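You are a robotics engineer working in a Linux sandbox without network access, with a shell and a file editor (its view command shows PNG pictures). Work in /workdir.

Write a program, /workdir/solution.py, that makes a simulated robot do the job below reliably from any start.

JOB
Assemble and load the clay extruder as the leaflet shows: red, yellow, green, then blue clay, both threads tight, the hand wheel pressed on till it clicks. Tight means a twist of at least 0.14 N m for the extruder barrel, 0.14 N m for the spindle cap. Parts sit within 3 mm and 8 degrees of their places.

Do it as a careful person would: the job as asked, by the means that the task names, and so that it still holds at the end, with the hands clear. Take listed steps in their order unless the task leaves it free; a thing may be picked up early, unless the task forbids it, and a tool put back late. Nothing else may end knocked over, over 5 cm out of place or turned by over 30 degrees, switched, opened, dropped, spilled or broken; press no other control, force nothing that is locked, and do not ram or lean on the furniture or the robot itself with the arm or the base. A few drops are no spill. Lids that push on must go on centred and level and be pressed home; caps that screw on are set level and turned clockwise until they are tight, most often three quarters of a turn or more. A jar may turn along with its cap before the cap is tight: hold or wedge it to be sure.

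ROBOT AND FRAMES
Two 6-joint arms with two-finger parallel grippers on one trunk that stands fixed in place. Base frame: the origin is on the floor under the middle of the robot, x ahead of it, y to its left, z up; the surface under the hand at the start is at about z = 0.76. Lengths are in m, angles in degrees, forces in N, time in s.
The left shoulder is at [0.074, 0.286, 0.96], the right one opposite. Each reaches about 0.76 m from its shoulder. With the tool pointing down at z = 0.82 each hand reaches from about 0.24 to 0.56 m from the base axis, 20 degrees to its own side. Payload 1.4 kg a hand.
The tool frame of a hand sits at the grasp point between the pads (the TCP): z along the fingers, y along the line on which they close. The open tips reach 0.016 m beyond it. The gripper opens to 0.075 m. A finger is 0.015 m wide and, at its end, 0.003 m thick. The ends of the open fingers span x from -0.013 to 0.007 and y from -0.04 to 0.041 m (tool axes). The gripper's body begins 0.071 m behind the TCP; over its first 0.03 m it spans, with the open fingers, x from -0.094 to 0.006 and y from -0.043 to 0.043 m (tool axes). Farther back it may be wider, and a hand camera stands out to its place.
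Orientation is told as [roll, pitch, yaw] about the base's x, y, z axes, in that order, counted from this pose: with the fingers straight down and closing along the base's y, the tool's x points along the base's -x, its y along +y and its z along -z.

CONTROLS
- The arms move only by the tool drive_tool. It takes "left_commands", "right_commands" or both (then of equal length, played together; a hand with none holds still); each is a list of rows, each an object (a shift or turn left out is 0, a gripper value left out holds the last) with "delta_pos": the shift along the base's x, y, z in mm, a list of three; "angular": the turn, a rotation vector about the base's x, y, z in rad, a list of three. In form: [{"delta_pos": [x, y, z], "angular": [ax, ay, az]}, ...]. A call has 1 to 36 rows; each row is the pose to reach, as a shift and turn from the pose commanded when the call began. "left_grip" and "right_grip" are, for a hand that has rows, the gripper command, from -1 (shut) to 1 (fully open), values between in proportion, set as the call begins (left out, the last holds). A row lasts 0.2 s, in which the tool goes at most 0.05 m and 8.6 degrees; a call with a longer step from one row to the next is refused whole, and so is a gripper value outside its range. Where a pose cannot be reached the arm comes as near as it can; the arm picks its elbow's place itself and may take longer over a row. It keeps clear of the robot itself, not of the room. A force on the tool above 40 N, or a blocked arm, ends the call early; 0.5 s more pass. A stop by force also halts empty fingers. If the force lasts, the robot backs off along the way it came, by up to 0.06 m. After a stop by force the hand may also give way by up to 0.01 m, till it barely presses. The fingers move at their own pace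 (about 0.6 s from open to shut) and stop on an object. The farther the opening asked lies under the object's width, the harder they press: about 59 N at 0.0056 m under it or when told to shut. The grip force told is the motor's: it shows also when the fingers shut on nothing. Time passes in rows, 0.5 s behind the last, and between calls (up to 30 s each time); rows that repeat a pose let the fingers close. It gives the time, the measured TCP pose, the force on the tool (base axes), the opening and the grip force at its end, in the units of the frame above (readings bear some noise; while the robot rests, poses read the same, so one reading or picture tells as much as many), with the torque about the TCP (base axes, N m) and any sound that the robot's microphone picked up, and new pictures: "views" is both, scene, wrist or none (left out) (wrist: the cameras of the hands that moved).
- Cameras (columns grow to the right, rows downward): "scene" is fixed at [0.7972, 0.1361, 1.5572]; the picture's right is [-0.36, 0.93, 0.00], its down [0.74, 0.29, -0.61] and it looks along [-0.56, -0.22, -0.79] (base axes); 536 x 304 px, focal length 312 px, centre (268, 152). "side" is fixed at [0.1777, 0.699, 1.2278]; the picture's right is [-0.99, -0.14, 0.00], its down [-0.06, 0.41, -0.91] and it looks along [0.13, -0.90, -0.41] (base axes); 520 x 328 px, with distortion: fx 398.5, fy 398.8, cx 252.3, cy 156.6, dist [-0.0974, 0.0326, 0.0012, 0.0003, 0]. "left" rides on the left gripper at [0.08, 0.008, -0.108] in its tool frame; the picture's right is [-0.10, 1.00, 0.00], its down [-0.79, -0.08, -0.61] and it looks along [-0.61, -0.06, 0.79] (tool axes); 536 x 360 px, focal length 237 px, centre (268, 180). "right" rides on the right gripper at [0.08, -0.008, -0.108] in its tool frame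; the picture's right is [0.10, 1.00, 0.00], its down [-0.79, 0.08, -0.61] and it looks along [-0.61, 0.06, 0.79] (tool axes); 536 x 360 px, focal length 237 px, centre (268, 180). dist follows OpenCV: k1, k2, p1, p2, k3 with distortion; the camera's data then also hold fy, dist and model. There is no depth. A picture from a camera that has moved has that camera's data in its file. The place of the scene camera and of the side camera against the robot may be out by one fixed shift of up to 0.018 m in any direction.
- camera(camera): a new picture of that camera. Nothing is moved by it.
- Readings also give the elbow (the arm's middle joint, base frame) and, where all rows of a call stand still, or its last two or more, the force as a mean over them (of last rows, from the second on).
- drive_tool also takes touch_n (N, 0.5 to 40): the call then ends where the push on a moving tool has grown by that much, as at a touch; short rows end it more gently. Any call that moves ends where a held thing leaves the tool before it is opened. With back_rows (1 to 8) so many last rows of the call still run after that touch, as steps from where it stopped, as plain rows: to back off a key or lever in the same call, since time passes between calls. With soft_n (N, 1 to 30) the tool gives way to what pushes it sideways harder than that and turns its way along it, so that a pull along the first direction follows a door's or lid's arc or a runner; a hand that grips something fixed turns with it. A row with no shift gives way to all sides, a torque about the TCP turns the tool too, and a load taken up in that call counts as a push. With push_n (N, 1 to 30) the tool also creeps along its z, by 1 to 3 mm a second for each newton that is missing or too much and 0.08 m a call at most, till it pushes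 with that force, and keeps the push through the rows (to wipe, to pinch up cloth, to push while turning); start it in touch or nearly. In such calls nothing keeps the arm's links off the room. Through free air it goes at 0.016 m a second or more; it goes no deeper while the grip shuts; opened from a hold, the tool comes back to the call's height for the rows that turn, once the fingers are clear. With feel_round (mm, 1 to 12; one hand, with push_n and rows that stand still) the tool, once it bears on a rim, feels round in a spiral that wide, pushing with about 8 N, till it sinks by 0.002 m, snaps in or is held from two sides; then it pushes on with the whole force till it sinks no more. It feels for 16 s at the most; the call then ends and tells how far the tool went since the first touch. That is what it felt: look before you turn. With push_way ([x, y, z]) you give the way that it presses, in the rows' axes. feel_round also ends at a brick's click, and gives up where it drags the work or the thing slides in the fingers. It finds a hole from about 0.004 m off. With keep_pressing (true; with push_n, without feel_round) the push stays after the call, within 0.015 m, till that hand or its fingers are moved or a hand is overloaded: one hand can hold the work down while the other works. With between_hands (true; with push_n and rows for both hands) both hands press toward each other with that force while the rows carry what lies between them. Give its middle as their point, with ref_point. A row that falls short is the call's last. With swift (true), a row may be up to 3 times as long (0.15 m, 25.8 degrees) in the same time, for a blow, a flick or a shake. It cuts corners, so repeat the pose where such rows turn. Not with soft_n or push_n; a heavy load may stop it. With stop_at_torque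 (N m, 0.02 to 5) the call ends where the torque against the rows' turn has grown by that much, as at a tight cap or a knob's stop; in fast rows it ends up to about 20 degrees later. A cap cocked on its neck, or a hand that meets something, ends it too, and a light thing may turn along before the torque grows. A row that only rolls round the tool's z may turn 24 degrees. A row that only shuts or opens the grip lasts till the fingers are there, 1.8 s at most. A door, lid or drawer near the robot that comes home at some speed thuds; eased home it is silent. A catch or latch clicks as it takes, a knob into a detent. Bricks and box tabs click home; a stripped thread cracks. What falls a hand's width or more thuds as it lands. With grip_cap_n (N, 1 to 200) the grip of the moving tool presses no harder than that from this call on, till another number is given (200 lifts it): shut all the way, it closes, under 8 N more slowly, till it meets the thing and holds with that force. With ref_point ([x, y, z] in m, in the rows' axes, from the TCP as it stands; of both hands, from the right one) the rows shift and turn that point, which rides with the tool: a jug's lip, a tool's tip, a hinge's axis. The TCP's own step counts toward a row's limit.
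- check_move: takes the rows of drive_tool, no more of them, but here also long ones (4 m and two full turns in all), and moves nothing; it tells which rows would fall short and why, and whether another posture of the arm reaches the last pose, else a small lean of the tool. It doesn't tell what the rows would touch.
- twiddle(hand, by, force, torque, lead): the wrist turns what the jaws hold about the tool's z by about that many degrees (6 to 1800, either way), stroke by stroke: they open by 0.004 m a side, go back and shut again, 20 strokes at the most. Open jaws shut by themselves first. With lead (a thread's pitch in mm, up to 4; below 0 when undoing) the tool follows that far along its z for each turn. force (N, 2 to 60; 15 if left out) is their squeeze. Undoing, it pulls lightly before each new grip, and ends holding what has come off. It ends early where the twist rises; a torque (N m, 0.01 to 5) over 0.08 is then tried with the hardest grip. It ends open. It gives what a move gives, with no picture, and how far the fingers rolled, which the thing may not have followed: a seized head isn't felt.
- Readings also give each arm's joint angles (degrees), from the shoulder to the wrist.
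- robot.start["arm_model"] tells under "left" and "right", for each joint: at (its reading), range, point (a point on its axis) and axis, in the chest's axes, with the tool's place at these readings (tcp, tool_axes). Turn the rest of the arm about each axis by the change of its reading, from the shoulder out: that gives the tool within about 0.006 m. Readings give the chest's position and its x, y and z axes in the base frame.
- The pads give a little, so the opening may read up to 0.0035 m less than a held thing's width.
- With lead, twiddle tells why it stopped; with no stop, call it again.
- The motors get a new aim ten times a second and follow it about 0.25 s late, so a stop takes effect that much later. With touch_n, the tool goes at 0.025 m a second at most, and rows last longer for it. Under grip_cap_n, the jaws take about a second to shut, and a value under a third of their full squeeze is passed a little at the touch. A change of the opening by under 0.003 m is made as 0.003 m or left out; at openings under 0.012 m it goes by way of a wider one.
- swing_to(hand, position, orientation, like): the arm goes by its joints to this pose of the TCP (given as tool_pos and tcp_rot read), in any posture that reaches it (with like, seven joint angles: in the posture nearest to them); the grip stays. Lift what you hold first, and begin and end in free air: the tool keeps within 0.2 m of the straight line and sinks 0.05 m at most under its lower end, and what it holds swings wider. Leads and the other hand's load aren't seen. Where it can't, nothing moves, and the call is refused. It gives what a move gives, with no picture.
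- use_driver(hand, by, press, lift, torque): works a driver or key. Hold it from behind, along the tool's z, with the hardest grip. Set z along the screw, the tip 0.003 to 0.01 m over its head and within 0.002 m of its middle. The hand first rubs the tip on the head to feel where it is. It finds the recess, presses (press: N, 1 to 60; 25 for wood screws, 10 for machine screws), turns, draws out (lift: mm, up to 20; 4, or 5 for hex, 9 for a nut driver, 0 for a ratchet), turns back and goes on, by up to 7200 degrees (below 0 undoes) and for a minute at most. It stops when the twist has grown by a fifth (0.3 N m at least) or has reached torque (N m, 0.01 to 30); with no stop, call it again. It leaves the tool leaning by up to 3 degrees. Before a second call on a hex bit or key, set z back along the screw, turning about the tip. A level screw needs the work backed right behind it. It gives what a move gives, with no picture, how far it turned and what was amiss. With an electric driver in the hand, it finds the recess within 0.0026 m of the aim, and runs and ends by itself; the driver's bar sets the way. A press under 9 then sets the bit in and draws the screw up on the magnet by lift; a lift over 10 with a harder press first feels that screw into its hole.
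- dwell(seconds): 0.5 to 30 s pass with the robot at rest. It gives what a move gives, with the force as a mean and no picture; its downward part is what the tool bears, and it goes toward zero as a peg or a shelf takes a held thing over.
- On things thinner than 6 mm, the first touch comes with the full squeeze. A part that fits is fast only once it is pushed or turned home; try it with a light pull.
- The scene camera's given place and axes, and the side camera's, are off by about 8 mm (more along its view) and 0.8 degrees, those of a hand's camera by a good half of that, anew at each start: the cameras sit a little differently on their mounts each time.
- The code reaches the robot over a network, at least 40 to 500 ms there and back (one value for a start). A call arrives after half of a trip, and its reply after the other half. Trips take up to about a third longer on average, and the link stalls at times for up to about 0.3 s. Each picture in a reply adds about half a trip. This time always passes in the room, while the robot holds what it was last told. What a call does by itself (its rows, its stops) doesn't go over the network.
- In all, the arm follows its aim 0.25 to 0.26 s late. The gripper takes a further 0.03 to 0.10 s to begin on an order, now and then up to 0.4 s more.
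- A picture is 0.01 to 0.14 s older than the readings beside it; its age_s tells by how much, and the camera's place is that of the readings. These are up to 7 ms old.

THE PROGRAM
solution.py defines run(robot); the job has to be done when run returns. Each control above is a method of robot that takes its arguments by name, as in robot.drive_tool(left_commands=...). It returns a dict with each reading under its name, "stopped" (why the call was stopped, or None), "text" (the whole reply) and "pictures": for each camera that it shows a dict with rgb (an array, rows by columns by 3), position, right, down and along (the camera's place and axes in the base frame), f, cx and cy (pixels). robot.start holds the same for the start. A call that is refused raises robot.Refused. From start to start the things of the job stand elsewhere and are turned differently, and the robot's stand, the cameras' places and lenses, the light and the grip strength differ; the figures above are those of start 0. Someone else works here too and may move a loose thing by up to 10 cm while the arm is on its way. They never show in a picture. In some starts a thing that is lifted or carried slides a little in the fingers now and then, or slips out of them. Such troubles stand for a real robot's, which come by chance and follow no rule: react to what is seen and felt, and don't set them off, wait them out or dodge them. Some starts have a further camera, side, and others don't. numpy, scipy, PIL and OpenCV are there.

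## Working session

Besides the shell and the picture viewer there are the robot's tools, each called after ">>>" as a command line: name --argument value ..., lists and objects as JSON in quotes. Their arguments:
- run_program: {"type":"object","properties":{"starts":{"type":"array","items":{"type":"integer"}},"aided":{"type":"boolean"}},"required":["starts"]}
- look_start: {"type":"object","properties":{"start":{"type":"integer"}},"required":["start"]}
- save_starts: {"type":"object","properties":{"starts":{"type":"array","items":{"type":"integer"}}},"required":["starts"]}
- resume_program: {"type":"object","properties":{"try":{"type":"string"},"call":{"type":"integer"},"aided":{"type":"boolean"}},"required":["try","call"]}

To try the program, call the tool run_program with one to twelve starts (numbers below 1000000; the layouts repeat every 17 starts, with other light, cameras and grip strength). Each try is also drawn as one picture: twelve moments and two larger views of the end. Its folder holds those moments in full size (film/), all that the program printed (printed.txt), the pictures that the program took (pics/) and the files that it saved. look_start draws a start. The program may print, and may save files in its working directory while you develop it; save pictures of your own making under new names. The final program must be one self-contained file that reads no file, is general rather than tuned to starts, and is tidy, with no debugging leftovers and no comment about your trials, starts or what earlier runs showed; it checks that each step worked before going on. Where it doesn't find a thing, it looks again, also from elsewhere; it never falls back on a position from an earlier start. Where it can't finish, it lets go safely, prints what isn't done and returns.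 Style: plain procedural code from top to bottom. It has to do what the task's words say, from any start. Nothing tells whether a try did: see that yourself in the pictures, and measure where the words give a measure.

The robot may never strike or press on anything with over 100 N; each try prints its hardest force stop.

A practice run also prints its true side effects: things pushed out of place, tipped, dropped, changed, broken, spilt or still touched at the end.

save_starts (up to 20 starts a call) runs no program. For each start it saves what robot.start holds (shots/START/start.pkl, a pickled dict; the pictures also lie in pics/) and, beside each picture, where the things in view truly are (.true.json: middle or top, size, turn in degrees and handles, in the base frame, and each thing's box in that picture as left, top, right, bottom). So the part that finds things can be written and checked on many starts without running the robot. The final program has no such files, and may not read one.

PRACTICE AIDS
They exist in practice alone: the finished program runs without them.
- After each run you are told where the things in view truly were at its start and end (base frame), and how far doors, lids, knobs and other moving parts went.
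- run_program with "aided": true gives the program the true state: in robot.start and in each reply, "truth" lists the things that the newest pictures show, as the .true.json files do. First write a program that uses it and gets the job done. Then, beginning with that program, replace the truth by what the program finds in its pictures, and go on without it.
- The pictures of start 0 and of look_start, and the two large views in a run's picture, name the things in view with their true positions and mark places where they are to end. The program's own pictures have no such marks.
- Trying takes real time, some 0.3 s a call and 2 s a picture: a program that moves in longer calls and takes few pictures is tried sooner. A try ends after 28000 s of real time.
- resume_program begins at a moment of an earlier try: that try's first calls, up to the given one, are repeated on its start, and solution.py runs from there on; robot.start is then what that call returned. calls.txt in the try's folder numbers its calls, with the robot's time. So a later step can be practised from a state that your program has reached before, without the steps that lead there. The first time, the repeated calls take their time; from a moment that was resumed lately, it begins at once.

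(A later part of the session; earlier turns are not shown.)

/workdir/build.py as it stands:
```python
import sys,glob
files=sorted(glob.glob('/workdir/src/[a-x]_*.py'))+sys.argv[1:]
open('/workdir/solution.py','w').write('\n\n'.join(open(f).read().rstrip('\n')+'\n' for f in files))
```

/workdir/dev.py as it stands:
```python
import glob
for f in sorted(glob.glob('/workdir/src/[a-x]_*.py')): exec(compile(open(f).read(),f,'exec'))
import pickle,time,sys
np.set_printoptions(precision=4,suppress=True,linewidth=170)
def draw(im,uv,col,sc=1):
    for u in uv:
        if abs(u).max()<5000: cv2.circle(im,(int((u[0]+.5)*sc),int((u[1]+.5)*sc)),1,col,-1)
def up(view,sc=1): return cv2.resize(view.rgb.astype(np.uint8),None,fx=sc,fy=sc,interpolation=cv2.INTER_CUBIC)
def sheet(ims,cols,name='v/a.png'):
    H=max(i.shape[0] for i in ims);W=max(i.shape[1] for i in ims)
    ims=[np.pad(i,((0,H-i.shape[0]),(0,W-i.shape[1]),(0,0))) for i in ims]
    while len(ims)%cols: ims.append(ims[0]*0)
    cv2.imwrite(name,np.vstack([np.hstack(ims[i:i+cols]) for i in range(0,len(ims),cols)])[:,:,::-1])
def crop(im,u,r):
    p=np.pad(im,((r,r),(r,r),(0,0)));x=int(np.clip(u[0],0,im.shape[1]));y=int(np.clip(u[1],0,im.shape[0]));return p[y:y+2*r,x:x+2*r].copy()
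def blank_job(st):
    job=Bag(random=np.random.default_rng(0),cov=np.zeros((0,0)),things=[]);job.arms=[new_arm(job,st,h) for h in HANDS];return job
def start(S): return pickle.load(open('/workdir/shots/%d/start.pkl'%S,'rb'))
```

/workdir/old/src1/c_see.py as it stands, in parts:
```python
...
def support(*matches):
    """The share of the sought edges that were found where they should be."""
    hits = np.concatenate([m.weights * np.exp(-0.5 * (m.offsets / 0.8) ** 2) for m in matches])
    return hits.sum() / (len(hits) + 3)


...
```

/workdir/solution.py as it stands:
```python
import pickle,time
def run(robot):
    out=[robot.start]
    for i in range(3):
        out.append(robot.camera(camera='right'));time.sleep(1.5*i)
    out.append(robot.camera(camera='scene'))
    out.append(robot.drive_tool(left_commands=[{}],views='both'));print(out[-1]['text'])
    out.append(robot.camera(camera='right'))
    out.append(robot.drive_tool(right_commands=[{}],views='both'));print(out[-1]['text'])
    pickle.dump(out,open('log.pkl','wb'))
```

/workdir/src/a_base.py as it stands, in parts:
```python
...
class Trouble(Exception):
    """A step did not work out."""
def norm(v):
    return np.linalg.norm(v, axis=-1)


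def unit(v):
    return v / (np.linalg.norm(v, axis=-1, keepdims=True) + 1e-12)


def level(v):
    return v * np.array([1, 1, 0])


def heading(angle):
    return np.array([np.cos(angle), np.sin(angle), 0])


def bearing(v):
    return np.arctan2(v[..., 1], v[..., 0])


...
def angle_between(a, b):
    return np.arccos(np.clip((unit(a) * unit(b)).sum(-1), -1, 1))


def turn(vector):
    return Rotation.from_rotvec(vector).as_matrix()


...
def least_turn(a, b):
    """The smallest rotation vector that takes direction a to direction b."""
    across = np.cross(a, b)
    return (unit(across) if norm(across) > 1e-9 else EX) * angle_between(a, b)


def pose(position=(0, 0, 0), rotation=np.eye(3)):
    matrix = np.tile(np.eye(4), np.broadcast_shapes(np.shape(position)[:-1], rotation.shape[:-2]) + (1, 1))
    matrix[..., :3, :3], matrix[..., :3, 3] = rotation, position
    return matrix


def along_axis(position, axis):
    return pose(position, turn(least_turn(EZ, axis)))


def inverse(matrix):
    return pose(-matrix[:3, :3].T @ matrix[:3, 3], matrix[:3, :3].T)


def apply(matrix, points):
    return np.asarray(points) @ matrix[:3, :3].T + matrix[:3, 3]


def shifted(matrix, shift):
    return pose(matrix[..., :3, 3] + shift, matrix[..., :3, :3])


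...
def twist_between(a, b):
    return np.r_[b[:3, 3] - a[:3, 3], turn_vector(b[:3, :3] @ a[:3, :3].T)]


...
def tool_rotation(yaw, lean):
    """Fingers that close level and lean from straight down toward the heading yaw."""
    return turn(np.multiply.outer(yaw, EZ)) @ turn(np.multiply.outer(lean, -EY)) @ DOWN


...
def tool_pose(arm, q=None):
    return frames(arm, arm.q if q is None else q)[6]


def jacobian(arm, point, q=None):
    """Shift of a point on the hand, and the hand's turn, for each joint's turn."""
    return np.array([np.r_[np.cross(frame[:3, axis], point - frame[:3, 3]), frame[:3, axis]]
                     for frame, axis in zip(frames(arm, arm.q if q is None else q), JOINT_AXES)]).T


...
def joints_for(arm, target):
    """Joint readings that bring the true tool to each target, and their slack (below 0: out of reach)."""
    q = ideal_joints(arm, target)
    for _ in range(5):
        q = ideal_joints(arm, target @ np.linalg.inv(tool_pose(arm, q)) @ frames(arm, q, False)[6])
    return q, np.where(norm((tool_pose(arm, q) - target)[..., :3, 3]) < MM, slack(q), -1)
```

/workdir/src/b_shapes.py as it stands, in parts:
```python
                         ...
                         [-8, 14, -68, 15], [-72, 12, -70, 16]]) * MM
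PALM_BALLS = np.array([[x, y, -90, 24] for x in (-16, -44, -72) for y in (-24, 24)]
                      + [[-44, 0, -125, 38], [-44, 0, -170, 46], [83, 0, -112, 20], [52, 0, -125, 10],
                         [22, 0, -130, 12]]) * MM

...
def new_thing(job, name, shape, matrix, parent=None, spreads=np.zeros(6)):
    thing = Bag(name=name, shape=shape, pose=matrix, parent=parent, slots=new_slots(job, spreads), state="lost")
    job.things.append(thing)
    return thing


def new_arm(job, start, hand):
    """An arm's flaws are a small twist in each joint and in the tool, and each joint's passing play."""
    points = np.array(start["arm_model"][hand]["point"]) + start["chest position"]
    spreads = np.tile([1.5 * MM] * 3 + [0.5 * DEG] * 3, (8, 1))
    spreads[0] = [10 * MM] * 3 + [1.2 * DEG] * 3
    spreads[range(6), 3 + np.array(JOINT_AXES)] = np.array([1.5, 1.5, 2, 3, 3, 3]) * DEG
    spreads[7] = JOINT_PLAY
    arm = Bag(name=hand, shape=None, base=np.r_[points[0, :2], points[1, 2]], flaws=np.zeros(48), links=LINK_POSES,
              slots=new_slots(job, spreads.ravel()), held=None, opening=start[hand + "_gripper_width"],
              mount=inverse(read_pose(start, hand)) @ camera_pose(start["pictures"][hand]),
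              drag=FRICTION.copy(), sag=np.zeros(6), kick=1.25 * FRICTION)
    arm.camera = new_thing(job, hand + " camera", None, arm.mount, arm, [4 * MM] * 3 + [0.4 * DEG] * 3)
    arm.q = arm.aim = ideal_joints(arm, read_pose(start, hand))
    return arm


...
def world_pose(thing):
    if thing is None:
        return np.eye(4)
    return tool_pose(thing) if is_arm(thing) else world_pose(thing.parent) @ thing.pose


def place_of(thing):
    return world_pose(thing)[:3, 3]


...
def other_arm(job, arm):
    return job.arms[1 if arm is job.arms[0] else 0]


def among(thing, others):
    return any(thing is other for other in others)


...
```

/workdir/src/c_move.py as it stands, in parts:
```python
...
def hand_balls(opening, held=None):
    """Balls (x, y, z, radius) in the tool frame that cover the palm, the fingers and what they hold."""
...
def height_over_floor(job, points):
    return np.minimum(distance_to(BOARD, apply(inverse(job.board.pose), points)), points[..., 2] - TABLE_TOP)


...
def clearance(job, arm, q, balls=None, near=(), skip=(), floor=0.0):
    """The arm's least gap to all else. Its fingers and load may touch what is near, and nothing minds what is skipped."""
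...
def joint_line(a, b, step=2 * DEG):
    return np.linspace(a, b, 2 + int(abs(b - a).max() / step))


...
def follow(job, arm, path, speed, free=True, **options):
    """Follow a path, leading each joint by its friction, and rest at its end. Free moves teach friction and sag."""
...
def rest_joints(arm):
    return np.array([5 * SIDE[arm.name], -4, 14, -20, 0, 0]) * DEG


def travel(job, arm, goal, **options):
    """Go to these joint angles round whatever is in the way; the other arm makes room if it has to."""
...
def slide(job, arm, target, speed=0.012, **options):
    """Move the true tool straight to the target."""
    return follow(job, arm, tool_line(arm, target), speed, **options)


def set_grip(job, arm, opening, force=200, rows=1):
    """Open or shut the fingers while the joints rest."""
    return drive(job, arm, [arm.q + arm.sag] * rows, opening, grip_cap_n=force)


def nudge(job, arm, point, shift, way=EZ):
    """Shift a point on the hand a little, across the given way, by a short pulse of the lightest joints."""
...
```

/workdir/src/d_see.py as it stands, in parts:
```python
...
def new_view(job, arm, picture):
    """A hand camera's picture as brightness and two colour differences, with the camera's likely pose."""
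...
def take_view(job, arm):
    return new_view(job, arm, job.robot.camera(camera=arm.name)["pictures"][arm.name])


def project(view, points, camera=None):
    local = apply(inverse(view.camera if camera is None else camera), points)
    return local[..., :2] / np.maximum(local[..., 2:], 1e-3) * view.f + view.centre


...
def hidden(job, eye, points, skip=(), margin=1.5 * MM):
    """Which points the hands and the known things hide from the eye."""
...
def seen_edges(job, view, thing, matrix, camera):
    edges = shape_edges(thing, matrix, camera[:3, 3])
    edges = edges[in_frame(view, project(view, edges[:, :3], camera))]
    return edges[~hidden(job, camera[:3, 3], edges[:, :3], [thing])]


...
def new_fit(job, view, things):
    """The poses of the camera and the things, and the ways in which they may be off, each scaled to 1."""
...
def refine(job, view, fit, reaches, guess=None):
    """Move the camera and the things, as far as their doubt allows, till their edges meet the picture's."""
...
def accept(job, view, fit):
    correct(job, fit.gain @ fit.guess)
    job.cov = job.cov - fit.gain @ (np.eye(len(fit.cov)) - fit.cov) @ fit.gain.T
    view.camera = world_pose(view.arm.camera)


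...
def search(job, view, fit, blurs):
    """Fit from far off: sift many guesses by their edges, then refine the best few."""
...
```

View /workdir/v/a.png

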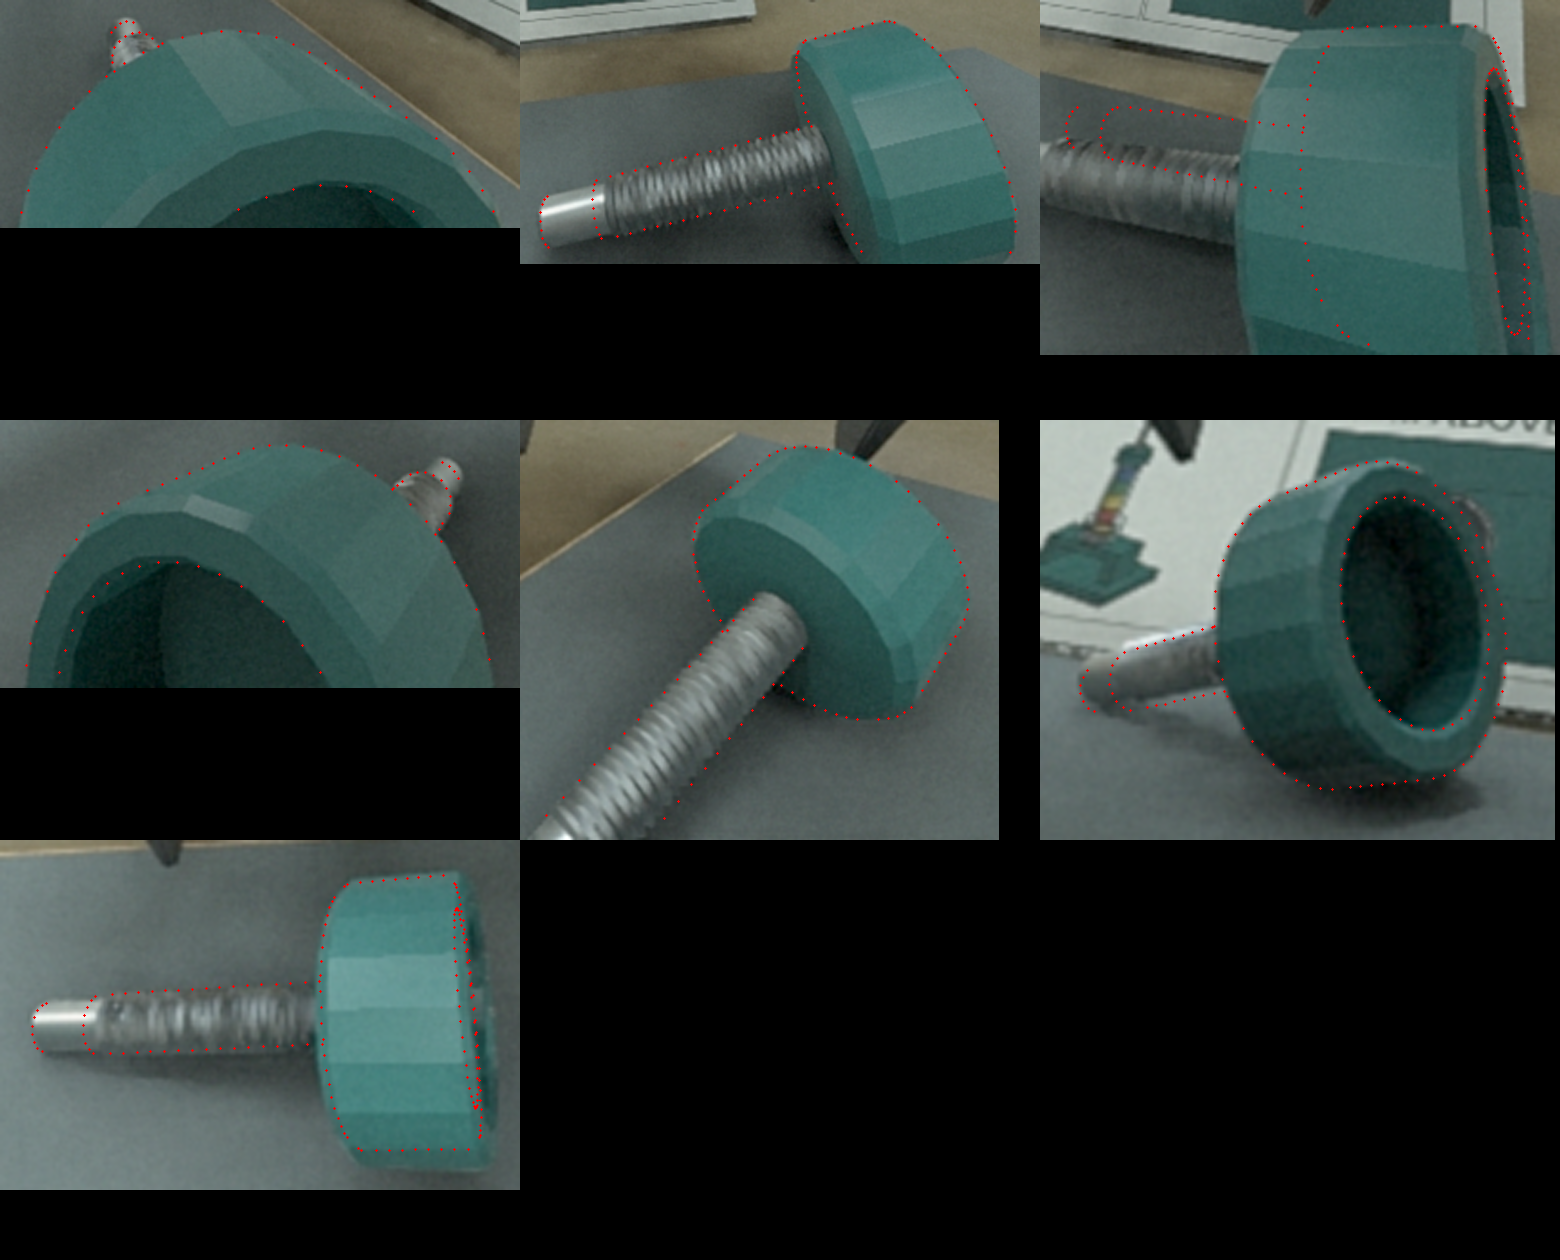

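```bash
cd /workdir && cat > src/e_look.py <<'EOF'
# ---------------------------------------------------------------- looking

WIDE = (7, 7, 4, 4, 2.5)
SEEN = 0.4


def scenery(job):
    """The things that stay put and so show where a camera is."""
    return [job.board, job.stand] + [part for part in (job.barrel, job.cap) if part.state == "fitted"]


def look(job, arm, parts=(), view=None):
    """Fit the scenery and these parts to a new picture. The view tells which things showed where they should."""
    view = take_view(job, arm) if view is None else view
    things = scenery(job) + [part for part in parts if not among(part, scenery(job))]
    view.support = {}
    for _ in range(2):
        start = new_fit(job, view, things)
        fit = refine(job, view, start, FAR)
        if min(m.support for m in fit.matches if len(m.points) > 15 or m is fit.matches[-1]) < 0.55:
            fit = search(job, view, start, WIDE)
        view.support.update({thing.name: m.support for thing, m in zip(things, fit.matches)})
        kept = [thing for thing, m in zip(things, fit.matches) if m.support > SEEN or len(m.points) < 8]
        if len(kept) in (0, len(things)):
            break
        things = kept
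    view.good = fit.support > SEEN
    if view.good:
        accept(job, view, fit)
    return view


def shows(view, thing):
    return view.good and view.support[thing.name] > SEEN


def viewpoints(job, arm, point, near, far, count=1500):
    """Clear postures in which the arm's camera has the point in its picture."""
    spread = job.random.uniform
    rotations = tool_rotation(bearing(point - arm.base) + spread(-85, 85, count) * DEG, spread(-10, 85, count) * DEG)
    sights = unit(np.c_[spread(-0.4, 0.4, count), spread(-0.55, 0.05, count), np.ones(count)])
    in_tool = apply(arm.camera.pose, sights * spread(near, far, (count, 1)))
    q, room = joints_for(arm, pose(point - (rotations @ in_tool[..., None])[..., 0], rotations))
    q = q[room > 5 * DEG]
    return q[clearance(job, arm, q, floor=0.025) > 0.025] if len(q) else q


def share_in_sight(job, arm, q, points, skip):
    """How many of the points the arm's camera would see from this posture."""
    now, arm.q = arm.q, q
    camera = world_pose(arm.camera)
    covered = hidden(job, camera[:3, 3], points, skip, 3 * MM)
    arm.q = now
    local = apply(inverse(camera), points)
    return np.mean(~covered & (abs(local[:, :2]) < local[:, 2:] * [1.0, 0.68]).all(1))


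def go_and_face(job, arm, points, near, far, merit, skip=()):
    """Bring the camera to where it sees the points and merit(eyes) is high, unless it is well placed already."""
    options = viewpoints(job, arm, points[0], near, far)
    stay = clearance(job, arm, arm.q)[0] > 0.015
    options = np.vstack([arm.q, options])
    merits = merit((tool_pose(arm, options) @ arm.camera.pose)[:, :3, 3]) - 0.04 * norm(options - arm.q)
    merits[0] += 0.15 if stay else -9
    best = np.argsort(-merits)[:40]
    chosen = max(best, key=lambda i: merits[i] + 2 * share_in_sight(job, arm, options[i], points, skip))
    if chosen:
        travel(job, arm, options[chosen])


def ring_of_points(centre, radius):
    return centre + radius * np.array([heading(angle) for angle in np.arange(6) * np.pi / 3])


def watch_from_side(job, holder, point):
    """Bring the other hand's camera to look at the point across the holder's line of sight."""
    sight = unit(point - place_of(holder.camera))

    def merit(eyes):
        return norm(np.cross(unit(eyes - point), sight)) - 3 * norm(eyes - point) - abs(unit(eyes - point)[:, 2] - 0.35)

    points = np.vstack([point, ring_of_points(point + EZ * 0.01, 0.01), ring_of_points(place_of(job.stand) + EZ * 0.046, 0.035)])
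    go_and_face(job, other_arm(job, holder), points, 0.13, 0.27, merit, job.parts + [job.stand])
EOF
cat > src/f_hold.py <<'EOF'
# ---------------------------------------------------------------- choosing a grip

COLOURS = ("red", "yellow", "green", "blue")
PLUG_PAD, DEEP_PAD = np.array([0.75, 0, 10]) * MM, np.array([-1, 0, 4]) * MM
TIP_CORNERS = np.array([(x, y, 15.3) for x in (-4.5, 6) for y in (-1, 1)]) * MM


def new_parts(job):
    """The parts in the order of the leaflet: their width in the fingers, the squeeze, the bare length below the fingertips."""
    kinds = ([("die", DIE, 22, 25, 4.2), ("barrel", BARREL, 27, 45, 58)] + [(name, PELLET, 19, 6, 7) for name in COLOURS]
             + [("piston", PISTON, 20, 20, 5.5), ("cap", CAP, 39.5, 45, 1), ("wheel", WHEEL, 43.5, 45, 8)])
    job.parts = []
    for name, shape, width, squeeze, bare in kinds:
        part = new_thing(job, name, shape, pose())
        part.width, part.squeeze, part.bare = width * MM, squeeze, bare * MM
        part.plug, part.screws = shape in (DIE, PELLET, PISTON), name in ("barrel", "cap")
        part.pad = DEEP_PAD if part.screws else PLUG_PAD
        job.parts.append(part)
        setattr(job, name, part)


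def grip_in_part(part, rolls, leans):
    """Tool poses in the part's frame whose fingertips leave its lower end bare."""
    rotations = tool_rotation(rolls, leans)
    depth = ((TIP_CORNERS - part.pad) @ -rotations[..., 2, :, None]).max(-2)
    return pose((part.bare + depth - part.shape.half) * EZ - rotations @ part.pad, rotations)


def seat_of(job, part):
    """The pose of the mouth, boss or tip that the part's lower end goes onto, as far as it is known by now."""
    boss = world_pose(job.stand) @ pose(EZ * BOSS_TOP)
    barrel = world_pose(job.barrel) if job.barrel.state == "fitted" else boss @ pose(EZ * (BARREL.half - BARREL_DEPTH))
    mouth = barrel @ pose(EZ * BARREL.half)
    cap = world_pose(job.cap) if job.cap.state == "fitted" else mouth @ pose(EZ * (CAP.half - CAP_DEPTH))
    return {"die": boss, "barrel": boss, "wheel": cap @ pose(EZ * CAP.half)}.get(part.name, mouth)


BARREL_DEPTH, CAP_DEPTH = 0.013, 0.012


def postures_over(job, arm, part, grip, bottom, headings):
    """Joints that hold the part upright over this point at each heading, and how good each posture is."""
    turns = turn(np.multiply.outer(headings - bearing(grip[:3, 2] - grip[:3, 0]), EZ))
    q, room = joints_for(arm, pose(bottom + EZ * part.shape.half, turns) @ grip)
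    return q, np.where(room > 3 * DEG, np.minimum(room / (20 * DEG), 1) - 0.25 * abs(q[:, 4]) - 0.1 * abs(q[:, 5]), -9)


def seat_merit(job, arm, part, grip):
    """The best heading at which this grip can bring the part to its seat, and how good that is (below 0: it cannot)."""
    seat = seat_of(job, part)[:3, 3]
    headings = bearing(seat - arm.base) + np.arange(-50, 51, 10) * DEG
    q, merit = postures_over(job, arm, part, grip, seat + EZ * 0.025, headings)
    if part.screws:
        merit = np.minimum(merit, postures_over(job, arm, part, grip, seat, headings - 45 * DEG)[1] + 0.3)
    q = postures_over(job, arm, part, grip, seat - EZ * 0.01, headings)[0]
    fitted = [job.stand] + [other for other in job.parts if other.state == "fitted"]
    gap = clearance(job, arm, q, hand_balls(part.width + 0.02), fitted, [other_arm(job, arm), part])
    merit = np.where(gap > 0.008, merit - 20 * np.maximum(0.02 - gap, 0), -9)
    return headings[merit.argmax()], merit.max()


def possible_grips(job, arm, part, matrix):
    """The grips that the arm can take on the part at this pose, best first."""
    grips = []
    rolls, leans = (grid.ravel() * DEG for grid in np.meshgrid(np.arange(0, 360, 7.5), np.arange(-130, 131, 5)))
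    for flip in (np.eye(4), pose(rotation=np.diag([1.0, -1, -1])))[:1 + part.plug]:
        in_part = grip_in_part(part, rolls, leans)
        tools = matrix @ flip @ in_part
        likely = np.flatnonzero((abs(tools[:, 2, 1]) < 0.2) & (tools[:, 2, 2] < -0.6))
        q, room = joints_for(arm, tools[likely])
        high, high_room = joints_for(arm, shifted(tools[likely], EZ * 0.05))
        room = np.minimum(room, high_room)
        likely, q, room = likely[room > 3 * DEG], q[room > 3 * DEG], room[room > 3 * DEG]
        if not len(likely):
            continue
        opening = min(part.width + 0.022, OPEN)
        gap = clearance(job, arm, q, hand_balls(opening), [job.board], [part, other_arm(job, arm)])
        tips = (TIP_CORNERS + np.sign(TIP_CORNERS) * EY * opening / 2) @ tools[likely, :3, :3].transpose(0, 2, 1)
        over_floor = height_over_floor(job, tips + tools[likely, None, :3, 3]).min(1)
        merit = (np.minimum(room / (20 * DEG), 1) + 50 * np.minimum(gap, 0.02) - 3 * abs(tools[likely, 2, 1])
                 - 0.2 * abs(q[:, 4]) - 0.1 * abs(q[:, 5]))
        grips += [Bag(arm=arm, flip=flip, in_part=in_part[i], lean=leans[i], q=joints, merit=value)
                  for i, joints, value, ok in zip(likely, q, merit, (gap > 0.004) & (over_floor > 1.5 * MM)) if ok]
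    return sorted(grips, key=lambda grip: -grip.merit)


def seat_merits(job, part):
    """For each arm and each lean of the tool against the part's axis, how well it serves at the seat."""
    leans = np.arange(0, 106, 5)
    return {(arm.name, lean): seat_merit(job, arm, part, grip_in_part(part, 0.0, lean * DEG))[1] - abs(lean - 25) / 100
            for arm in job.arms for lean in leans}


def best_grip(job, part, matrix, merits):
    """The best grip with which the part can go from this pose straight to its seat, or None."""
    grips = [grip for arm in job.arms for grip in possible_grips(job, arm, part, matrix)]
    for grip in grips:
        grip.merit += merits.get((grip.arm.name, round(grip.lean / DEG)), -9)
    best = max(grips, key=lambda grip: grip.merit, default=None)
    return best if best is not None and best.merit > -3 else None


# ---------------------------------------------------------------- taking hold

def tool_for(part, grip):
    return world_pose(part) @ grip.flip @ grip.in_part


def nudge_onto(job, arm, miss, tolerance):
    """Pulse the fine joints until miss() gives a (point, shift, way) whose shift is small enough."""
    for _ in range(7):
        point, shift, way = miss()
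        if norm(shift[:2]) < tolerance:
            return True
        nudge(job, arm, point, level(shift), way)
    return False


def pick(job, part, grip):
    """Come down round the part, close on it and lift it."""
    arm = grip.arm
    opening = min(part.width + 0.022, OPEN)

    def miss():
        pad = apply(tool_pose(arm), part.pad)
        return pad, apply(tool_for(part, grip), part.pad) - pad, EZ

    travel(job, arm, joints_for(arm, shifted(tool_for(part, grip), EZ * 0.055))[0], opening=opening, grip_cap_n=200)
    if not shows(look(job, arm, [part]), part):
        raise Trouble("the %s is not where it was" % part.name)
    for attempt in range(6):
        slide(job, arm, shifted(tool_for(part, grip), EZ * 0.0), 0.012)
        if attempt == 0:
            look(job, arm, [part])
        if norm(miss()[1][:2]) < 7 * MM:
            nudge_onto(job, arm, miss, 1.5 * MM)
        shift = miss()[1]
        if norm(shift[:2]) < 2.5 * MM and abs(shift[2]) < min(0.4 * part.bare, 3 * MM) + 3 * MM * part.screws:
            break
        slide(job, arm, shifted(tool_for(part, grip), EZ * 0.025), 0.015)
    reading = set_grip(job, arm, 0, part.squeeze, 6)
    take_in_hand(job, arm, part, grip.flip)
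    slide(job, arm, shifted(tool_pose(arm), EZ * 0.06), 0.02)
    if not -4.5 * MM < arm.opening - part.width < 3 * MM:
        raise Trouble("the fingers closed to %.0f mm, not on the %s" % (arm.opening / MM, part.name))


def take_in_hand(job, arm, part, flip):
    """The closing fingers centre the part between them and turn it parallel to them."""
    tool = tool_pose(arm)
    held = inverse(tool) @ world_pose(part) @ flip
    held = pose(held[:3, 3] * [1, 0, 1], turn(least_turn(held[:3, 2], held[:3, 2] * [1, 0, 1])) @ held[:3, :3])
    put(job, part, "held", arm, tool @ held, np.array([1.5, 0.3, 1.5]) * MM, np.array([0.7, 3, 0.7]) * DEG, tool[:3, :3])
    arm.held = part


# ---------------------------------------------------------------- bringing a part to its seat

SHOULDER = np.eye(6)[1]


def lower_end(part):
    return apply(world_pose(part), -EZ * part.shape.half)


def landing(job, arm, part, height):
    """The joints and the part's pose if the shoulder alone lowered the part's end to this height."""
    q = arm.q
    for _ in range(3):
        end = apply(tool_pose(arm, q) @ part.pose, -EZ * part.shape.half)
        q = q + SHOULDER * (height - end[2]) / jacobian(arm, end, q)[2, 1]
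    return q, tool_pose(arm, q) @ part.pose


def lower_to(job, arm, part, height, speed=0.006, **options):
    return follow(job, arm, joint_line(arm.q, landing(job, arm, part, height)[0]), speed, **options)


def align(job, arm, part, tolerance):
    """Bring the held part just over its seat, such that a dip of the shoulder sets it in."""
    def miss():
        seat = seat_of(job, part)[:3, 3]
        end, way = apply(landing(job, arm, part, seat[2])[1], -EZ * part.shape.half), jacobian(arm, lower_end(part))[:3, 1]
        return lower_end(part), seat - end, way

    def approach():
        seat = seat_of(job, part)[:3, 3]
        q = postures_over(job, arm, part, inverse(part.pose), seat, np.array([facing_at_seat]))[0][0]
        return q - SHOULDER * 0.035 / norm(level(seat - arm.base))

    facing_at_seat, merit = seat_merit(job, arm, part, inverse(part.pose))
    if merit < -3:
        raise Trouble("the %s cannot reach its seat as it is held" % part.name)
    travel(job, arm, approach())
    watch_from_side(job, arm, seat_of(job, part)[:3, 3])
    for _ in range(10):
        views = [look(job, one, [part]) for one in (arm, other_arm(job, arm))]
        if not any(shows(view, part) for view in views):
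            raise Trouble("the %s does not show in the fingers" % part.name)
        seat = seat_of(job, part)[:3, 3]
        gap, off = lower_end(part)[2] - seat[2], norm(miss()[1])
        tilt = angle_between(landing(job, arm, part, seat[2])[1][:3, 2], EZ)
        note("align", part.name, gap / MM, miss()[1] / MM, tilt / DEG)
        if off > 7 * MM or tilt > 3 * DEG:
            follow(job, arm, joint_line(arm.q, approach() + np.array([0, -3, 2, -3, 0, 0]) * DEG), 0.02)
            follow(job, arm, joint_line(arm.q, approach()), 0.012)
        elif gap < 0.014 and off < tolerance:
            return
        elif gap >= 0.014:
            lower_to(job, arm, part, seat[2] + 0.009, 0.012)
        if norm(miss()[1]) < 7 * MM:
            nudge_onto(job, arm, miss, 0.6 * tolerance)
    raise Trouble("the %s would not line up with its seat" % part.name)


def note(*words):
    print(*[np.round(w, 2) if not isinstance(w, str) else w for w in words])
EOF
cat > exp/common.py <<'EOF'
import pickle, time, json, glob, os, traceback
np.set_printoptions(precision=4,suppress=True,linewidth=170)
class Rec:
    def __init__(s,robot,n0=0):
        s.robot=robot;s.start=robot.start;s.log=[];s.truth={};s.n0=n0;s.t=0
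    def __getattr__(s,name):
        def call(**k):
            r=getattr(s.robot,name)(**k)
            e={kk:v for kk,v in r.items() if kk not in('text','pictures')}
            s.log.append(dict(call=name,args=k,r=e,n=s.n0+len(s.log)+1));s.t=r.get('time_s',s.t)
            if r.get('stopped'): print('  STOP',name,r['stopped'])
            ex=[l for l in r['text'].split('\n') if l and not l.startswith(('left','right','chest','time_s'))]
            if ex and name!='camera': print('  TEXT',ex)
            if r.get('truth'): s.truth=r['truth']
            return r
        return call
    def count(s): return s.n0+len(s.log)
def checkpoint(job,tag=''):
    n=job.robot.count();print('== checkpoint',n,tag,'t=%.0f'%job.robot.t)
    pickle.dump({k:v for k,v in vars(job).items() if k!='robot'},open('ck_%d.pkl'%n,'wb'))
def relink(job):
    for t in job.things:
        t.shape=dict(die=DIE,barrel=BARREL,piston=PISTON,cap=CAP,wheel=WHEEL,stand=STAND,mat=MAT,**{c:PELLET for c in COLOURS}).get(t.name)
def resume(robot,run,n):
    job=Bag(**pickle.load(open(glob.glob('/workdir/runs/%s_*/ck_%d.pkl'%(run,n))[0],'rb')));job.robot=Rec(robot,n);relink(job);return job
def finish(job):
    pickle.dump(job.robot.log,open('log.pkl','wb'))
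def true_things(S):
    out={}
    for f in sorted(glob.glob('/workdir/shots/%d/pics/*.true.json'%(S%17))):
        for t in json.load(open(f))['things']: out[(t['name'],tuple(t['centre']))]=t
    return list(out.values())
def truth_of(job,word): return [(t['centre'],t.get('tilt'),t.get('yaw')) for t in job.robot.truth if word in t['name']]
def ax(yaw,tilt): return heading(yaw*DEG)*np.sin(tilt*DEG)+EZ*np.cos(tilt*DEG)
_look=look
def look(job,arm,parts=(),view=None):
    c=None;t=time.process_time()
    view=take_view(job,arm) if view is None else view
    n=job.robot.count();c0=view.camera;before=[world_pose(p) for p in parts]
    pickle.dump(({k:v for k,v in vars(job).items() if k!='robot'},view.rgb.astype(np.uint8),view.f,arm.name,[p.name for p in parts]),open('look_%d.pkl'%n,'wb'))
    v=_look(job,arm,parts,view)
    print('  look',n,arm.name,{k:round(float(x),2) for k,x in v.support.items()},(twist_between(c0,v.camera)/[MM,MM,MM,DEG,DEG,DEG]).round(1),[((place_of(p)-b[:3,3])/MM).round(1) for p,b in zip(parts,before)],'%.1fs'%(time.process_time()-t))
    im=cv2.resize(v.rgb.astype(np.uint8),None,fx=2,fy=2,interpolation=cv2.INTER_CUBIC)
    for th in scenery(job)+list(parts):
        for u in project(v,seen_edges(job,v,th,world_pose(th),v.camera)[:,:3]): cv2.circle(im,(int(u[0]*2+1),int(u[1]*2+1)),1,(255,0,255),-1)
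    cv2.imwrite('look_%d.jpg'%n,im[::-1,::-1,::-1]);return v
def exp_job(robot,S,poses):
    T=true_things(S);st=[t for t in T if t['name']=='extruder stand'][0]
    job=Bag(robot=Rec(robot),random=np.random.default_rng(0),cov=np.zeros((0,0)),things=[])
    job.arms=[new_arm(job,robot.start,h) for h in HANDS]
    job.board=new_thing(job,'mat',MAT,pose([st['centre'][0]-.05,st['centre'][1],BOARD_TOP]))
    job.stand=new_thing(job,'stand',STAND,pose([*st['centre'][:2],BOARD_TOP]));job.stand.state='loose'
    new_parts(job)
    for name,m in poses.items():
        put(job,getattr(job,name),'loose',None,m,np.array([4,4,.3])*MM,np.array([1,1,8])*DEG)
    for arm in job.arms:
        v=new_view(job,arm,robot.start['pictures'][arm.name]);accept(job,v,search(job,v,new_fit(job,v,[arm]),(5,3,2)))
    return job
def calibrate(job,arm,N=4):
    Q=viewpoints(job,arm,place_of(job.stand)+[0,0,.02],.2,.33);Q=Q[(tool_pose(arm,Q)@arm.camera.pose)[:,2,3]>.93];Q=Q[tool_pose(arm,Q)[:,2,3]>.9]
    done=[]
    for i in range(N):
        q=Q[np.argmax(np.min([norm((Q-d)*[2,1,1,1,1,.5]) for d in done],0))] if done else Q[np.argmin(abs(Q[:,4:]).sum(1))]
        done.append(q);travel(job,arm,q);print('err',((arm.q-q)/DEG).round(1));look(job,arm)
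    travel(job,arm,rest_joints(arm))
POSES10=dict(die=pose([.332,-.037,.7745]),red=pose([.436,-.088,.778]),yellow=pose([.342,.085,.778]),green=pose([.303,.038,.778]),blue=pose([.335,.146,.778]),
  piston=pose([.362,.293,.776]),wheel=pose([.351,-.278,.782]),barrel=along_axis([.416,.244,.788],ax(88,95)),cap=along_axis([.512,-.156,.783],ax(75,107)))
EOF
cat > exp/e4.py <<'EOF'
def run(robot):
    job=exp_job(robot,10,POSES10)
    try:
        for arm in job.arms: travel(job,arm,rest_joints(arm))
        for arm in job.arms: calibrate(job,arm)
        checkpoint(job,'calibrated')
        part=job.die;g=best_grip(job,part,world_pose(part),seat_merits(job,part));print(g.arm.name,g.lean/DEG,g.q/DEG,g.merit)
        pick(job,part,g);print('width',g.arm.opening);checkpoint(job,'picked')
        align(job,g.arm,part,.7*MM);print(truth_of(job,'die'),truth_of(job,'stand'),place_of(part));checkpoint(job,'aligned')
        r=lower_to(job,g.arm,part,seat_of(job,part)[2,3]-part.bare-2*MM,free=False);print(r[g.arm.name+'_force'],lower_end(part))
        look(job,other_arm(job,g.arm),[part]);print(truth_of(job,'die'),truth_of(job,'stand'))
        set_grip(job,g.arm,part.width+.014,rows=3);g.arm.held=None;part.state='lost'
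        slide(job,g.arm,shifted(tool_pose(g.arm),EZ*.05),.02);look(job,g.arm);print(truth_of(job,'die'),truth_of(job,'stand'));checkpoint(job,'die in')
    except Exception: traceback.print_exc(file=__import__('sys').stdout)
    finish(job)
EOF
cat > t17.py <<'EOF'
from dev import *
exec(open('exp/common.py').read())
job=exp_job(Bag(start=start(10)),10,POSES10)
for arm in job.arms: arm.q=rest_joints(arm);print(tool_pose(arm)[:3,3],clearance(job,arm,arm.q))
for part in job.parts:
    t=time.time();m=seat_merits(job,part);t1=time.time();g=best_grip(job,part,world_pose(part),m)
    print(part.name,g and (g.arm.name,round(g.lean/DEG),(g.q/DEG).round(),round(g.merit,2)),round(t1-t,1),round(time.time()-t1,1),[k for k,v in m.items() if v>-3][::4])
EOF
python t17.py
```

```text
Traceback (most recent call last):
  File "/workdir/t17.py", line 3, in <module>
    job=exp_job(Bag(start=start(10)),10,POSES10)
  File "<string>", line 53, in exp_job
  File "/workdir/src/f_hold.py", line 16, in new_parts
    part.plug, part.screws = shape in (DIE, PELLET, PISTON), name in ("barrel", "cap")
                             ^^^^^^^^^^^^^^^^^^^^^^^^^^^^^^
ValueError: operands could not be broadcast together with shapes (6,3) (5,3) 
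```

```bash
cd /workdir && sed -i 's/shape in (DIE, PELLET, PISTON), name in/among(shape, (DIE, PELLET, PISTON)), name in/' src/f_hold.py && python t17.py
```

```text
[0.3107 0.3219 0.9955] [0.1188]
[ 0.3107 -0.3219  0.9955] [0.1107]
die ('right', 25, array([ 44.,  25.,  33., -82.,   0.,   1.]), np.float64(3.0)) 0.2 0.1 [('left', np.int64(10)), ('left', np.int64(30)), ('left', np.int64(50)), ('right', np.int64(15)), ('right', np.int64(35)), ('right', np.int64(55))]
barrel ('left', 50, array([ 17.,  52.,   7., -39., -41.,  64.]), np.float64(1.89)) 0.2 0.0 [('left', np.int64(15)), ('left', np.int64(35)), ('left', np.int64(55)), ('left', np.int64(75)), ('right', np.int64(20)), ('right', np.int64(40)), ('right', np.int64(60)), ('right', np.int64(80))]
red ('right', 25, array([ 26.,  36.,  11., -64.,  19.,  46.]), np.float64(2.85)) 0.2 0.1 [('left', np.int64(20)), ('left', np.int64(40)), ('left', np.int64(60)), ('left', np.int64(80)), ('right', np.int64(25)), ('right', np.int64(45)), ('right', np.int64(65)), ('right', np.int64(85))]
yellow ('left', 25, array([-37.,  20.,  39., -84.,  -0.,  -0.]), np.float64(3.0)) 0.2 0.1 [('left', np.int64(20)), ('left', np.int64(40)), ('left', np.int64(60)), ('left', np.int64(80)), ('right', np.int64(25)), ('right', np.int64(45)), ('right', np.int64(65)), ('right', np.int64(85))]
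green ('right', 25, array([ 54.,  31.,  22., -78.,  -1.,  -2.]), np.float64(2.99)) 0.2 0.1 [('left', np.int64(20)), ('left', np.int64(40)), ('left', np.int64(60)), ('left', np.int64(80)), ('right', np.int64(25)), ('right', np.int64(45)), ('right', np.int64(65)), ('right', np.int64(85))]
blue ('left', 25, array([-29.,  13.,  48., -87.,  -0.,  -1.]), np.float64(3.0)) 0.2 0.1 [('left', np.int64(20)), ('left', np.int64(40)), ('left', np.int64(60)), ('left', np.int64(80)), ('right', np.int64(25)), ('right', np.int64(45)), ('right', np.int64(65)), ('right', np.int64(85))]
piston ('left', 25, array([ -1.,  11.,  52., -88.,   1.,   1.]), np.float64(3.0)) 0.2 0.1 [('left', np.int64(20)), ('left', np.int64(40)), ('left', np.int64(60)), ('left', np.int64(80)), ('right', np.int64(25)), ('right', np.int64(45)), ('right', np.int64(65)), ('right', np.int64(85))]
cap ('right', 90, array([ 25.,  64., -36., -23., -18.,  50.]), np.float64(1.44)) 0.2 0.0 [('left', np.int64(20)), ('left', np.int64(40)), ('left', np.int64(60)), ('left', np.int64(80)), ('right', np.int64(25)), ('right', np.int64(45)), ('right', np.int64(65)), ('right', np.int64(85))]
wheel ('right', 35, array([   3.,    5.,   64., -104.,    2.,    3.]), np.float64(2.89)) 0.2 0.1 [('left', np.int64(30)), ('left', np.int64(50)), ('left', np.int64(70)), ('left', np.int64(90)), ('right', np.int64(30)), ('right', np.int64(50)), ('right', np.int64(70)), ('right', np.int64(90))]
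```

```bash
cd /workdir && python - <<'EOF'
p='src/b_shapes.py';s=open(p).read()
s=s.replace('''PALM_BALLS = np.array([[x, y, -90, 24] for x in (-16, -44, -72) for y in (-24, 24)]
''','''PALM_BALLS = np.array([[x, y, -90, 24] for x in (-16, -44, -72) for y in (-24, 24)]
                      + [[x, y, -77, 10] for x in (0, -88) for y in (-37, 0, 37)]
''')
open(p,'w').write(s)
p='src/f_hold.py';s=open(p).read()
s=s.replace("(tools[:, 2, 2] < -0.6))","(tools[:, 2, 2] < -0.6) & (tools[:, 2, 0] < 0.55))")
open(p,'w').write(s)
EOF
python build.py exp/common.py exp/e4.py
```

```text
(no output)
```

>>> run_program --starts '[10]' --aided true

```text
start 10: the program ran to its end; ended at 102 s after 55 calls; force stops 0; side effects: none; picture: runs/010_start10/film.png
truly, at the start (base frame, m): brass die middle [0.332, -0.037, 0.774], turned 174.0 degrees; clay pellet middle [0.436, -0.088, 0.778], turned 75.0 degrees; clay pellet middle [0.342, 0.085, 0.778], turned 78.0 degrees; clay pellet middle [0.303, 0.038, 0.778], turned 2.0 degrees; clay pellet middle [0.335, 0.146, 0.778], turned -7.0 degrees; piston middle [0.362, 0.293, 0.776], turned 60.0 degrees; extruder barrel middle [0.416, 0.244, 0.788], turned 92.0 degrees; spindle cap middle [0.512, -0.156, 0.783], turned 75.0 degrees; hand wheel middle [0.351, -0.278, 0.782], turned -65.0 degrees; extruder board middle [0.42, 0.01, 0.764], turned -90.0 degrees; extruder stand middle [0.47, 0.01, 0.799], turned -90.0 degrees; extruder leaflet middle [0.7, -0.003, 0.893], turned -86.0 degrees
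truly, at the end (base frame, m): brass die middle [0.47, 0.01, 0.829], turned -169.0 degrees; clay pellet middle [0.436, -0.088, 0.778], turned 75.0 degrees; clay pellet middle [0.342, 0.085, 0.778], turned 78.0 degrees; clay pellet middle [0.303, 0.038, 0.778], turned 2.0 degrees; clay pellet middle [0.335, 0.146, 0.778], turned -7.0 degrees; piston middle [0.362, 0.293, 0.776], turned 60.0 degrees; extruder barrel middle [0.437, 0.246, 0.788], turned 10.0 degrees; spindle cap middle [0.513, -0.157, 0.783], turned 60.0 degrees; hand wheel middle [0.351, -0.278, 0.782], turned -65.0 degrees; extruder stand middle [0.47, 0.01, 0.799], turned -90.0 degrees; extruder board middle [0.42, 0.01, 0.764], turned -90.0 degrees; extruder leaflet middle [0.7, -0.003, 0.893], turned -86.0 degrees; kneaded clay lump middle [0.879, -0.02, 0.773]; burnt clay offcut middle [0.76, -0.29, 0.766], turned -90.0 degrees
4] [] 0.8s
err [ 0.  -0.7  1.  -0.8 -0.4 -0.2]
  look 8 left {'mat': 0.94, 'stand': 0.86} [ 0.9 -0.6 -5.1  0.2  0.  -0.3] [] 0.1s
err [ 0.   0.6 -0.6  0.9  0.3 -0.1]
  look 10 left {'mat': 0.92, 'stand': 0.82} [ 4.2  4.6 -1.1 -0.4  0.  -0.1] [] 0.1s
err [ 0.1  0.4  0.3  0.2  1.  -0.5]
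  look 13 right {'mat': 0.88, 'stand': 0.83} [-20.1  12.8  -0.1   2.7  -3.1  -3.1] [] 0.5s
err [-0.2  1.8 -2.1  1.8 -0.  -0.1]
  look 15 right {'mat': 0.12, 'stand': 0.14} [0. 0. 0. 0. 0. 0.] [] 0.6s
err [-0.   0.2  0.8 -2.   0.1 -0. ]
  look 17 right {'mat': 0.85, 'stand': 0.84} [-0.9  2.4 -7.   0.6 -0.1 -0. ] [] 0.5s
err [ 0.3 -0.7  0.3  0.5 -0.1 -0.4]
  look 19 right {'mat': 0.91, 'stand': 0.81} [ 2.7 -7.7  0.8  0.5 -0.2 -0.1] [] 0.1s
== checkpoint 20 calibrated t=51
left 25.0 [-51.0873  33.9702  16.501  -76.4238  -0.7463  -0.1499] 2.9947270345973593
  look 22 left {'mat': 0.93, 'stand': 0.81, 'die': 0.85} [ 1.3 -0.8 -0.7 -0.1  0.1 -0.1] [array([-2. , -0.7, -0. ])] 0.1s
  look 24 left {'mat': 0.94, 'stand': 0.77, 'die': 0.9} [ 0.4  0.4 -0.1 -0.   0.1  0.1] [array([ 0.2,  0.1, -0.1])] 0.1s
width 0.0209
== checkpoint 33 picked t=74
  look 36 left {'mat': 0.87, 'stand': 0.85, 'die': 0.93} [ 1.1 -0.2 -0.4  0.  -0.1  0.2] [array([1.5, 0.3, 0.5])] 0.1s
  look 37 right {'mat': 0.87, 'stand': 0.82, 'die': 0.77} [-0.1  0.3 -0.8 -0.  -0.1 -0.1] [array([ 1.1, -0.8, -0.8])] 0.1s
align die 34.96 [-3.29 -0.32 -0.  ] 0.3
  look 46 left {'mat': 0.94, 'stand': 0.88, 'die': 0.9} [-0.4 -1.   0.   0.   0.1 -0.1] [array([-0.6, -1.1, -0.1])] 0.1s
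  look 47 right {'mat': 0.89, 'stand': 0.85, 'die': 0.68} [ 0.  -0.  -0.1 -0.  -0.1  0.1] [array([ 0.1, -0.1, -0.1])] 0.1s
align die 5.2 [0.61 1.14 0.  ] 0.82
  look 49 left {'mat': 0.93, 'stand': 0.89, 'die': 0.9} [0.  0.3 0.2 0.  0.  0.1] [array([0.1, 0.5, 0.2])] 0.1s
  look 50 right {'mat': 0.91, 'stand': 0.87, 'die': 0.75} [ 0. -0.  0.  0. -0.  0.] [array([ 0.1, -0.1, -0.1])] 0.1s
align die 5.13 [-0.36 -0.21  0.  ] 0.55
[([0.471, 0.009, 0.839], 1, -169.0)] [([0.47, 0.01, 0.799], 0, -90.0)] [0.4713 0.0094 0.8396]
== checkpoint 50 aligned t=94
[-2.4, 1.6, 1.7] [0.4701 0.0113 0.8279]
  look 52 right {'mat': 0.9, 'stand': 0.84, 'die': 0.54} [ 0.   0.1 -0.1  0.   0.   0. ] [array([ 0.2, -0.1,  0.1])] 0.7s
[([0.47, 0.01, 0.832], 1, -169.0)] [([0.47, 0.01, 0.799], 0, -90.0)]
  look 55 left {'mat': 0.93, 'stand': 0.72} [ 0.1 -0.5 -0.   0.1 -0.2 -0. ] [] 0.1s
[([0.47, 0.01, 0.829], 0, -169.0)] [([0.47, 0.01, 0.799], 0, -90.0)]
== checkpoint 55 die in t=102
```

```bash
cd /workdir; cat runs/010_start10/printed.txt | cut -c1-220
```

```text
err [-0.5  1.  -0.7  0.5 -0.8  0.4]
  look 4 left {'mat': 0.86, 'stand': 0.94} [-5.3  1.7  2.1  1.   0.1 -0.7] [] 0.1s
err [-0.  -0.6  0.7 -0.6  0.4  0.4]
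  look 6 left {'mat': 0.2, 'stand': 0.48} [-2.6  4.8  2.7 -0.2 -0.8  0.4] [] 0.8s
err [ 0.  -0.7  1.  -0.8 -0.4 -0.2]
  look 8 left {'mat': 0.94, 'stand': 0.86} [ 0.9 -0.6 -5.1  0.2  0.  -0.3] [] 0.1s
err [ 0.   0.6 -0.6  0.9  0.3 -0.1]
  look 10 left {'mat': 0.92, 'stand': 0.82} [ 4.2  4.6 -1.1 -0.4  0.  -0.1] [] 0.1s
err [ 0.1  0.4  0.3  0.2  1.  -0.5]
  look 13 right {'mat': 0.88, 'stand': 0.83} [-20.1  12.8  -0.1   2.7  -3.1  -3.1] [] 0.5s
err [-0.2  1.8 -2.1  1.8 -0.  -0.1]
  look 15 right {'mat': 0.12, 'stand': 0.14} [0. 0. 0. 0. 0. 0.] [] 0.6s
err [-0.   0.2  0.8 -2.   0.1 -0. ]
  look 17 right {'mat': 0.85, 'stand': 0.84} [-0.9  2.4 -7.   0.6 -0.1 -0. ] [] 0.5s
err [ 0.3 -0.7  0.3  0.5 -0.1 -0.4]
  look 19 right {'mat': 0.91, 'stand': 0.81} [ 2.7 -7.7  0.8  0.5 -0.2 -0.1] [] 0.1s
== checkpoint 20 calibrated t=51
left 25.0 [-51.0873  33.9702  16.501  -76.4238  -0.7463  -0.1499] 2.9947270345973593
  look 22 left {'mat': 0.93, 'stand': 0.81, 'die': 0.85} [ 1.3 -0.8 -0.7 -0.1  0.1 -0.1] [array([-2. , -0.7, -0. ])] 0.1s
  look 24 left {'mat': 0.94, 'stand': 0.77, 'die': 0.9} [ 0.4  0.4 -0.1 -0.   0.1  0.1] [array([ 0.2,  0.1, -0.1])] 0.1s
width 0.0209
== checkpoint 33 picked t=74
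  look 36 left {'mat': 0.87, 'stand': 0.85, 'die': 0.93} [ 1.1 -0.2 -0.4  0.  -0.1  0.2] [array([1.5, 0.3, 0.5])] 0.1s
  look 37 right {'mat': 0.87, 'stand': 0.82, 'die': 0.77} [-0.1  0.3 -0.8 -0.  -0.1 -0.1] [array([ 1.1, -0.8, -0.8])] 0.1s
align die 34.96 [-3.29 -0.32 -0.  ] 0.3
  look 46 left {'mat': 0.94, 'stand': 0.88, 'die': 0.9} [-0.4 -1.   0.   0.   0.1 -0.1] [array([-0.6, -1.1, -0.1])] 0.1s
  look 47 right {'mat': 0.89, 'stand': 0.85, 'die': 0.68} [ 0.  -0.  -0.1 -0.  -0.1  0.1] [array([ 0.1, -0.1, -0.1])] 0.1s
align die 5.2 [0.61 1.14 0.  ] 0.82
  look 49 left {'mat': 0.93, 'stand': 0.89, 'die': 0.9} [0.  0.3 0.2 0.  0.  0.1] [array([0.1, 0.5, 0.2])] 0.1s
  look 50 right {'mat': 0.91, 'stand': 0.87, 'die': 0.75} [ 0. -0.  0.  0. -0.  0.] [array([ 0.1, -0.1, -0.1])] 0.1s
align die 5.13 [-0.36 -0.21  0.  ] 0.55
[([0.471, 0.009, 0.839], 1, -169.0)] [([0.47, 0.01, 0.799], 0, -90.0)] [0.4713 0.0094 0.8396]
== checkpoint 50 aligned t=94
[-2.4, 1.6, 1.7] [0.4701 0.0113 0.8279]
  look 52 right {'mat': 0.9, 'stand': 0.84, 'die': 0.54} [ 0.   0.1 -0.1  0.   0.   0. ] [array([ 0.2, -0.1,  0.1])] 0.7s
[([0.47, 0.01, 0.832], 1, -169.0)] [([0.47, 0.01, 0.799], 0, -90.0)]
  look 55 left {'mat': 0.93, 'stand': 0.72} [ 0.1 -0.5 -0.   0.1 -0.2 -0. ] [] 0.1s
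[([0.47, 0.01, 0.829], 0, -169.0)] [([0.47, 0.01, 0.799], 0, -90.0)]
== checkpoint 55 die in t=102
```

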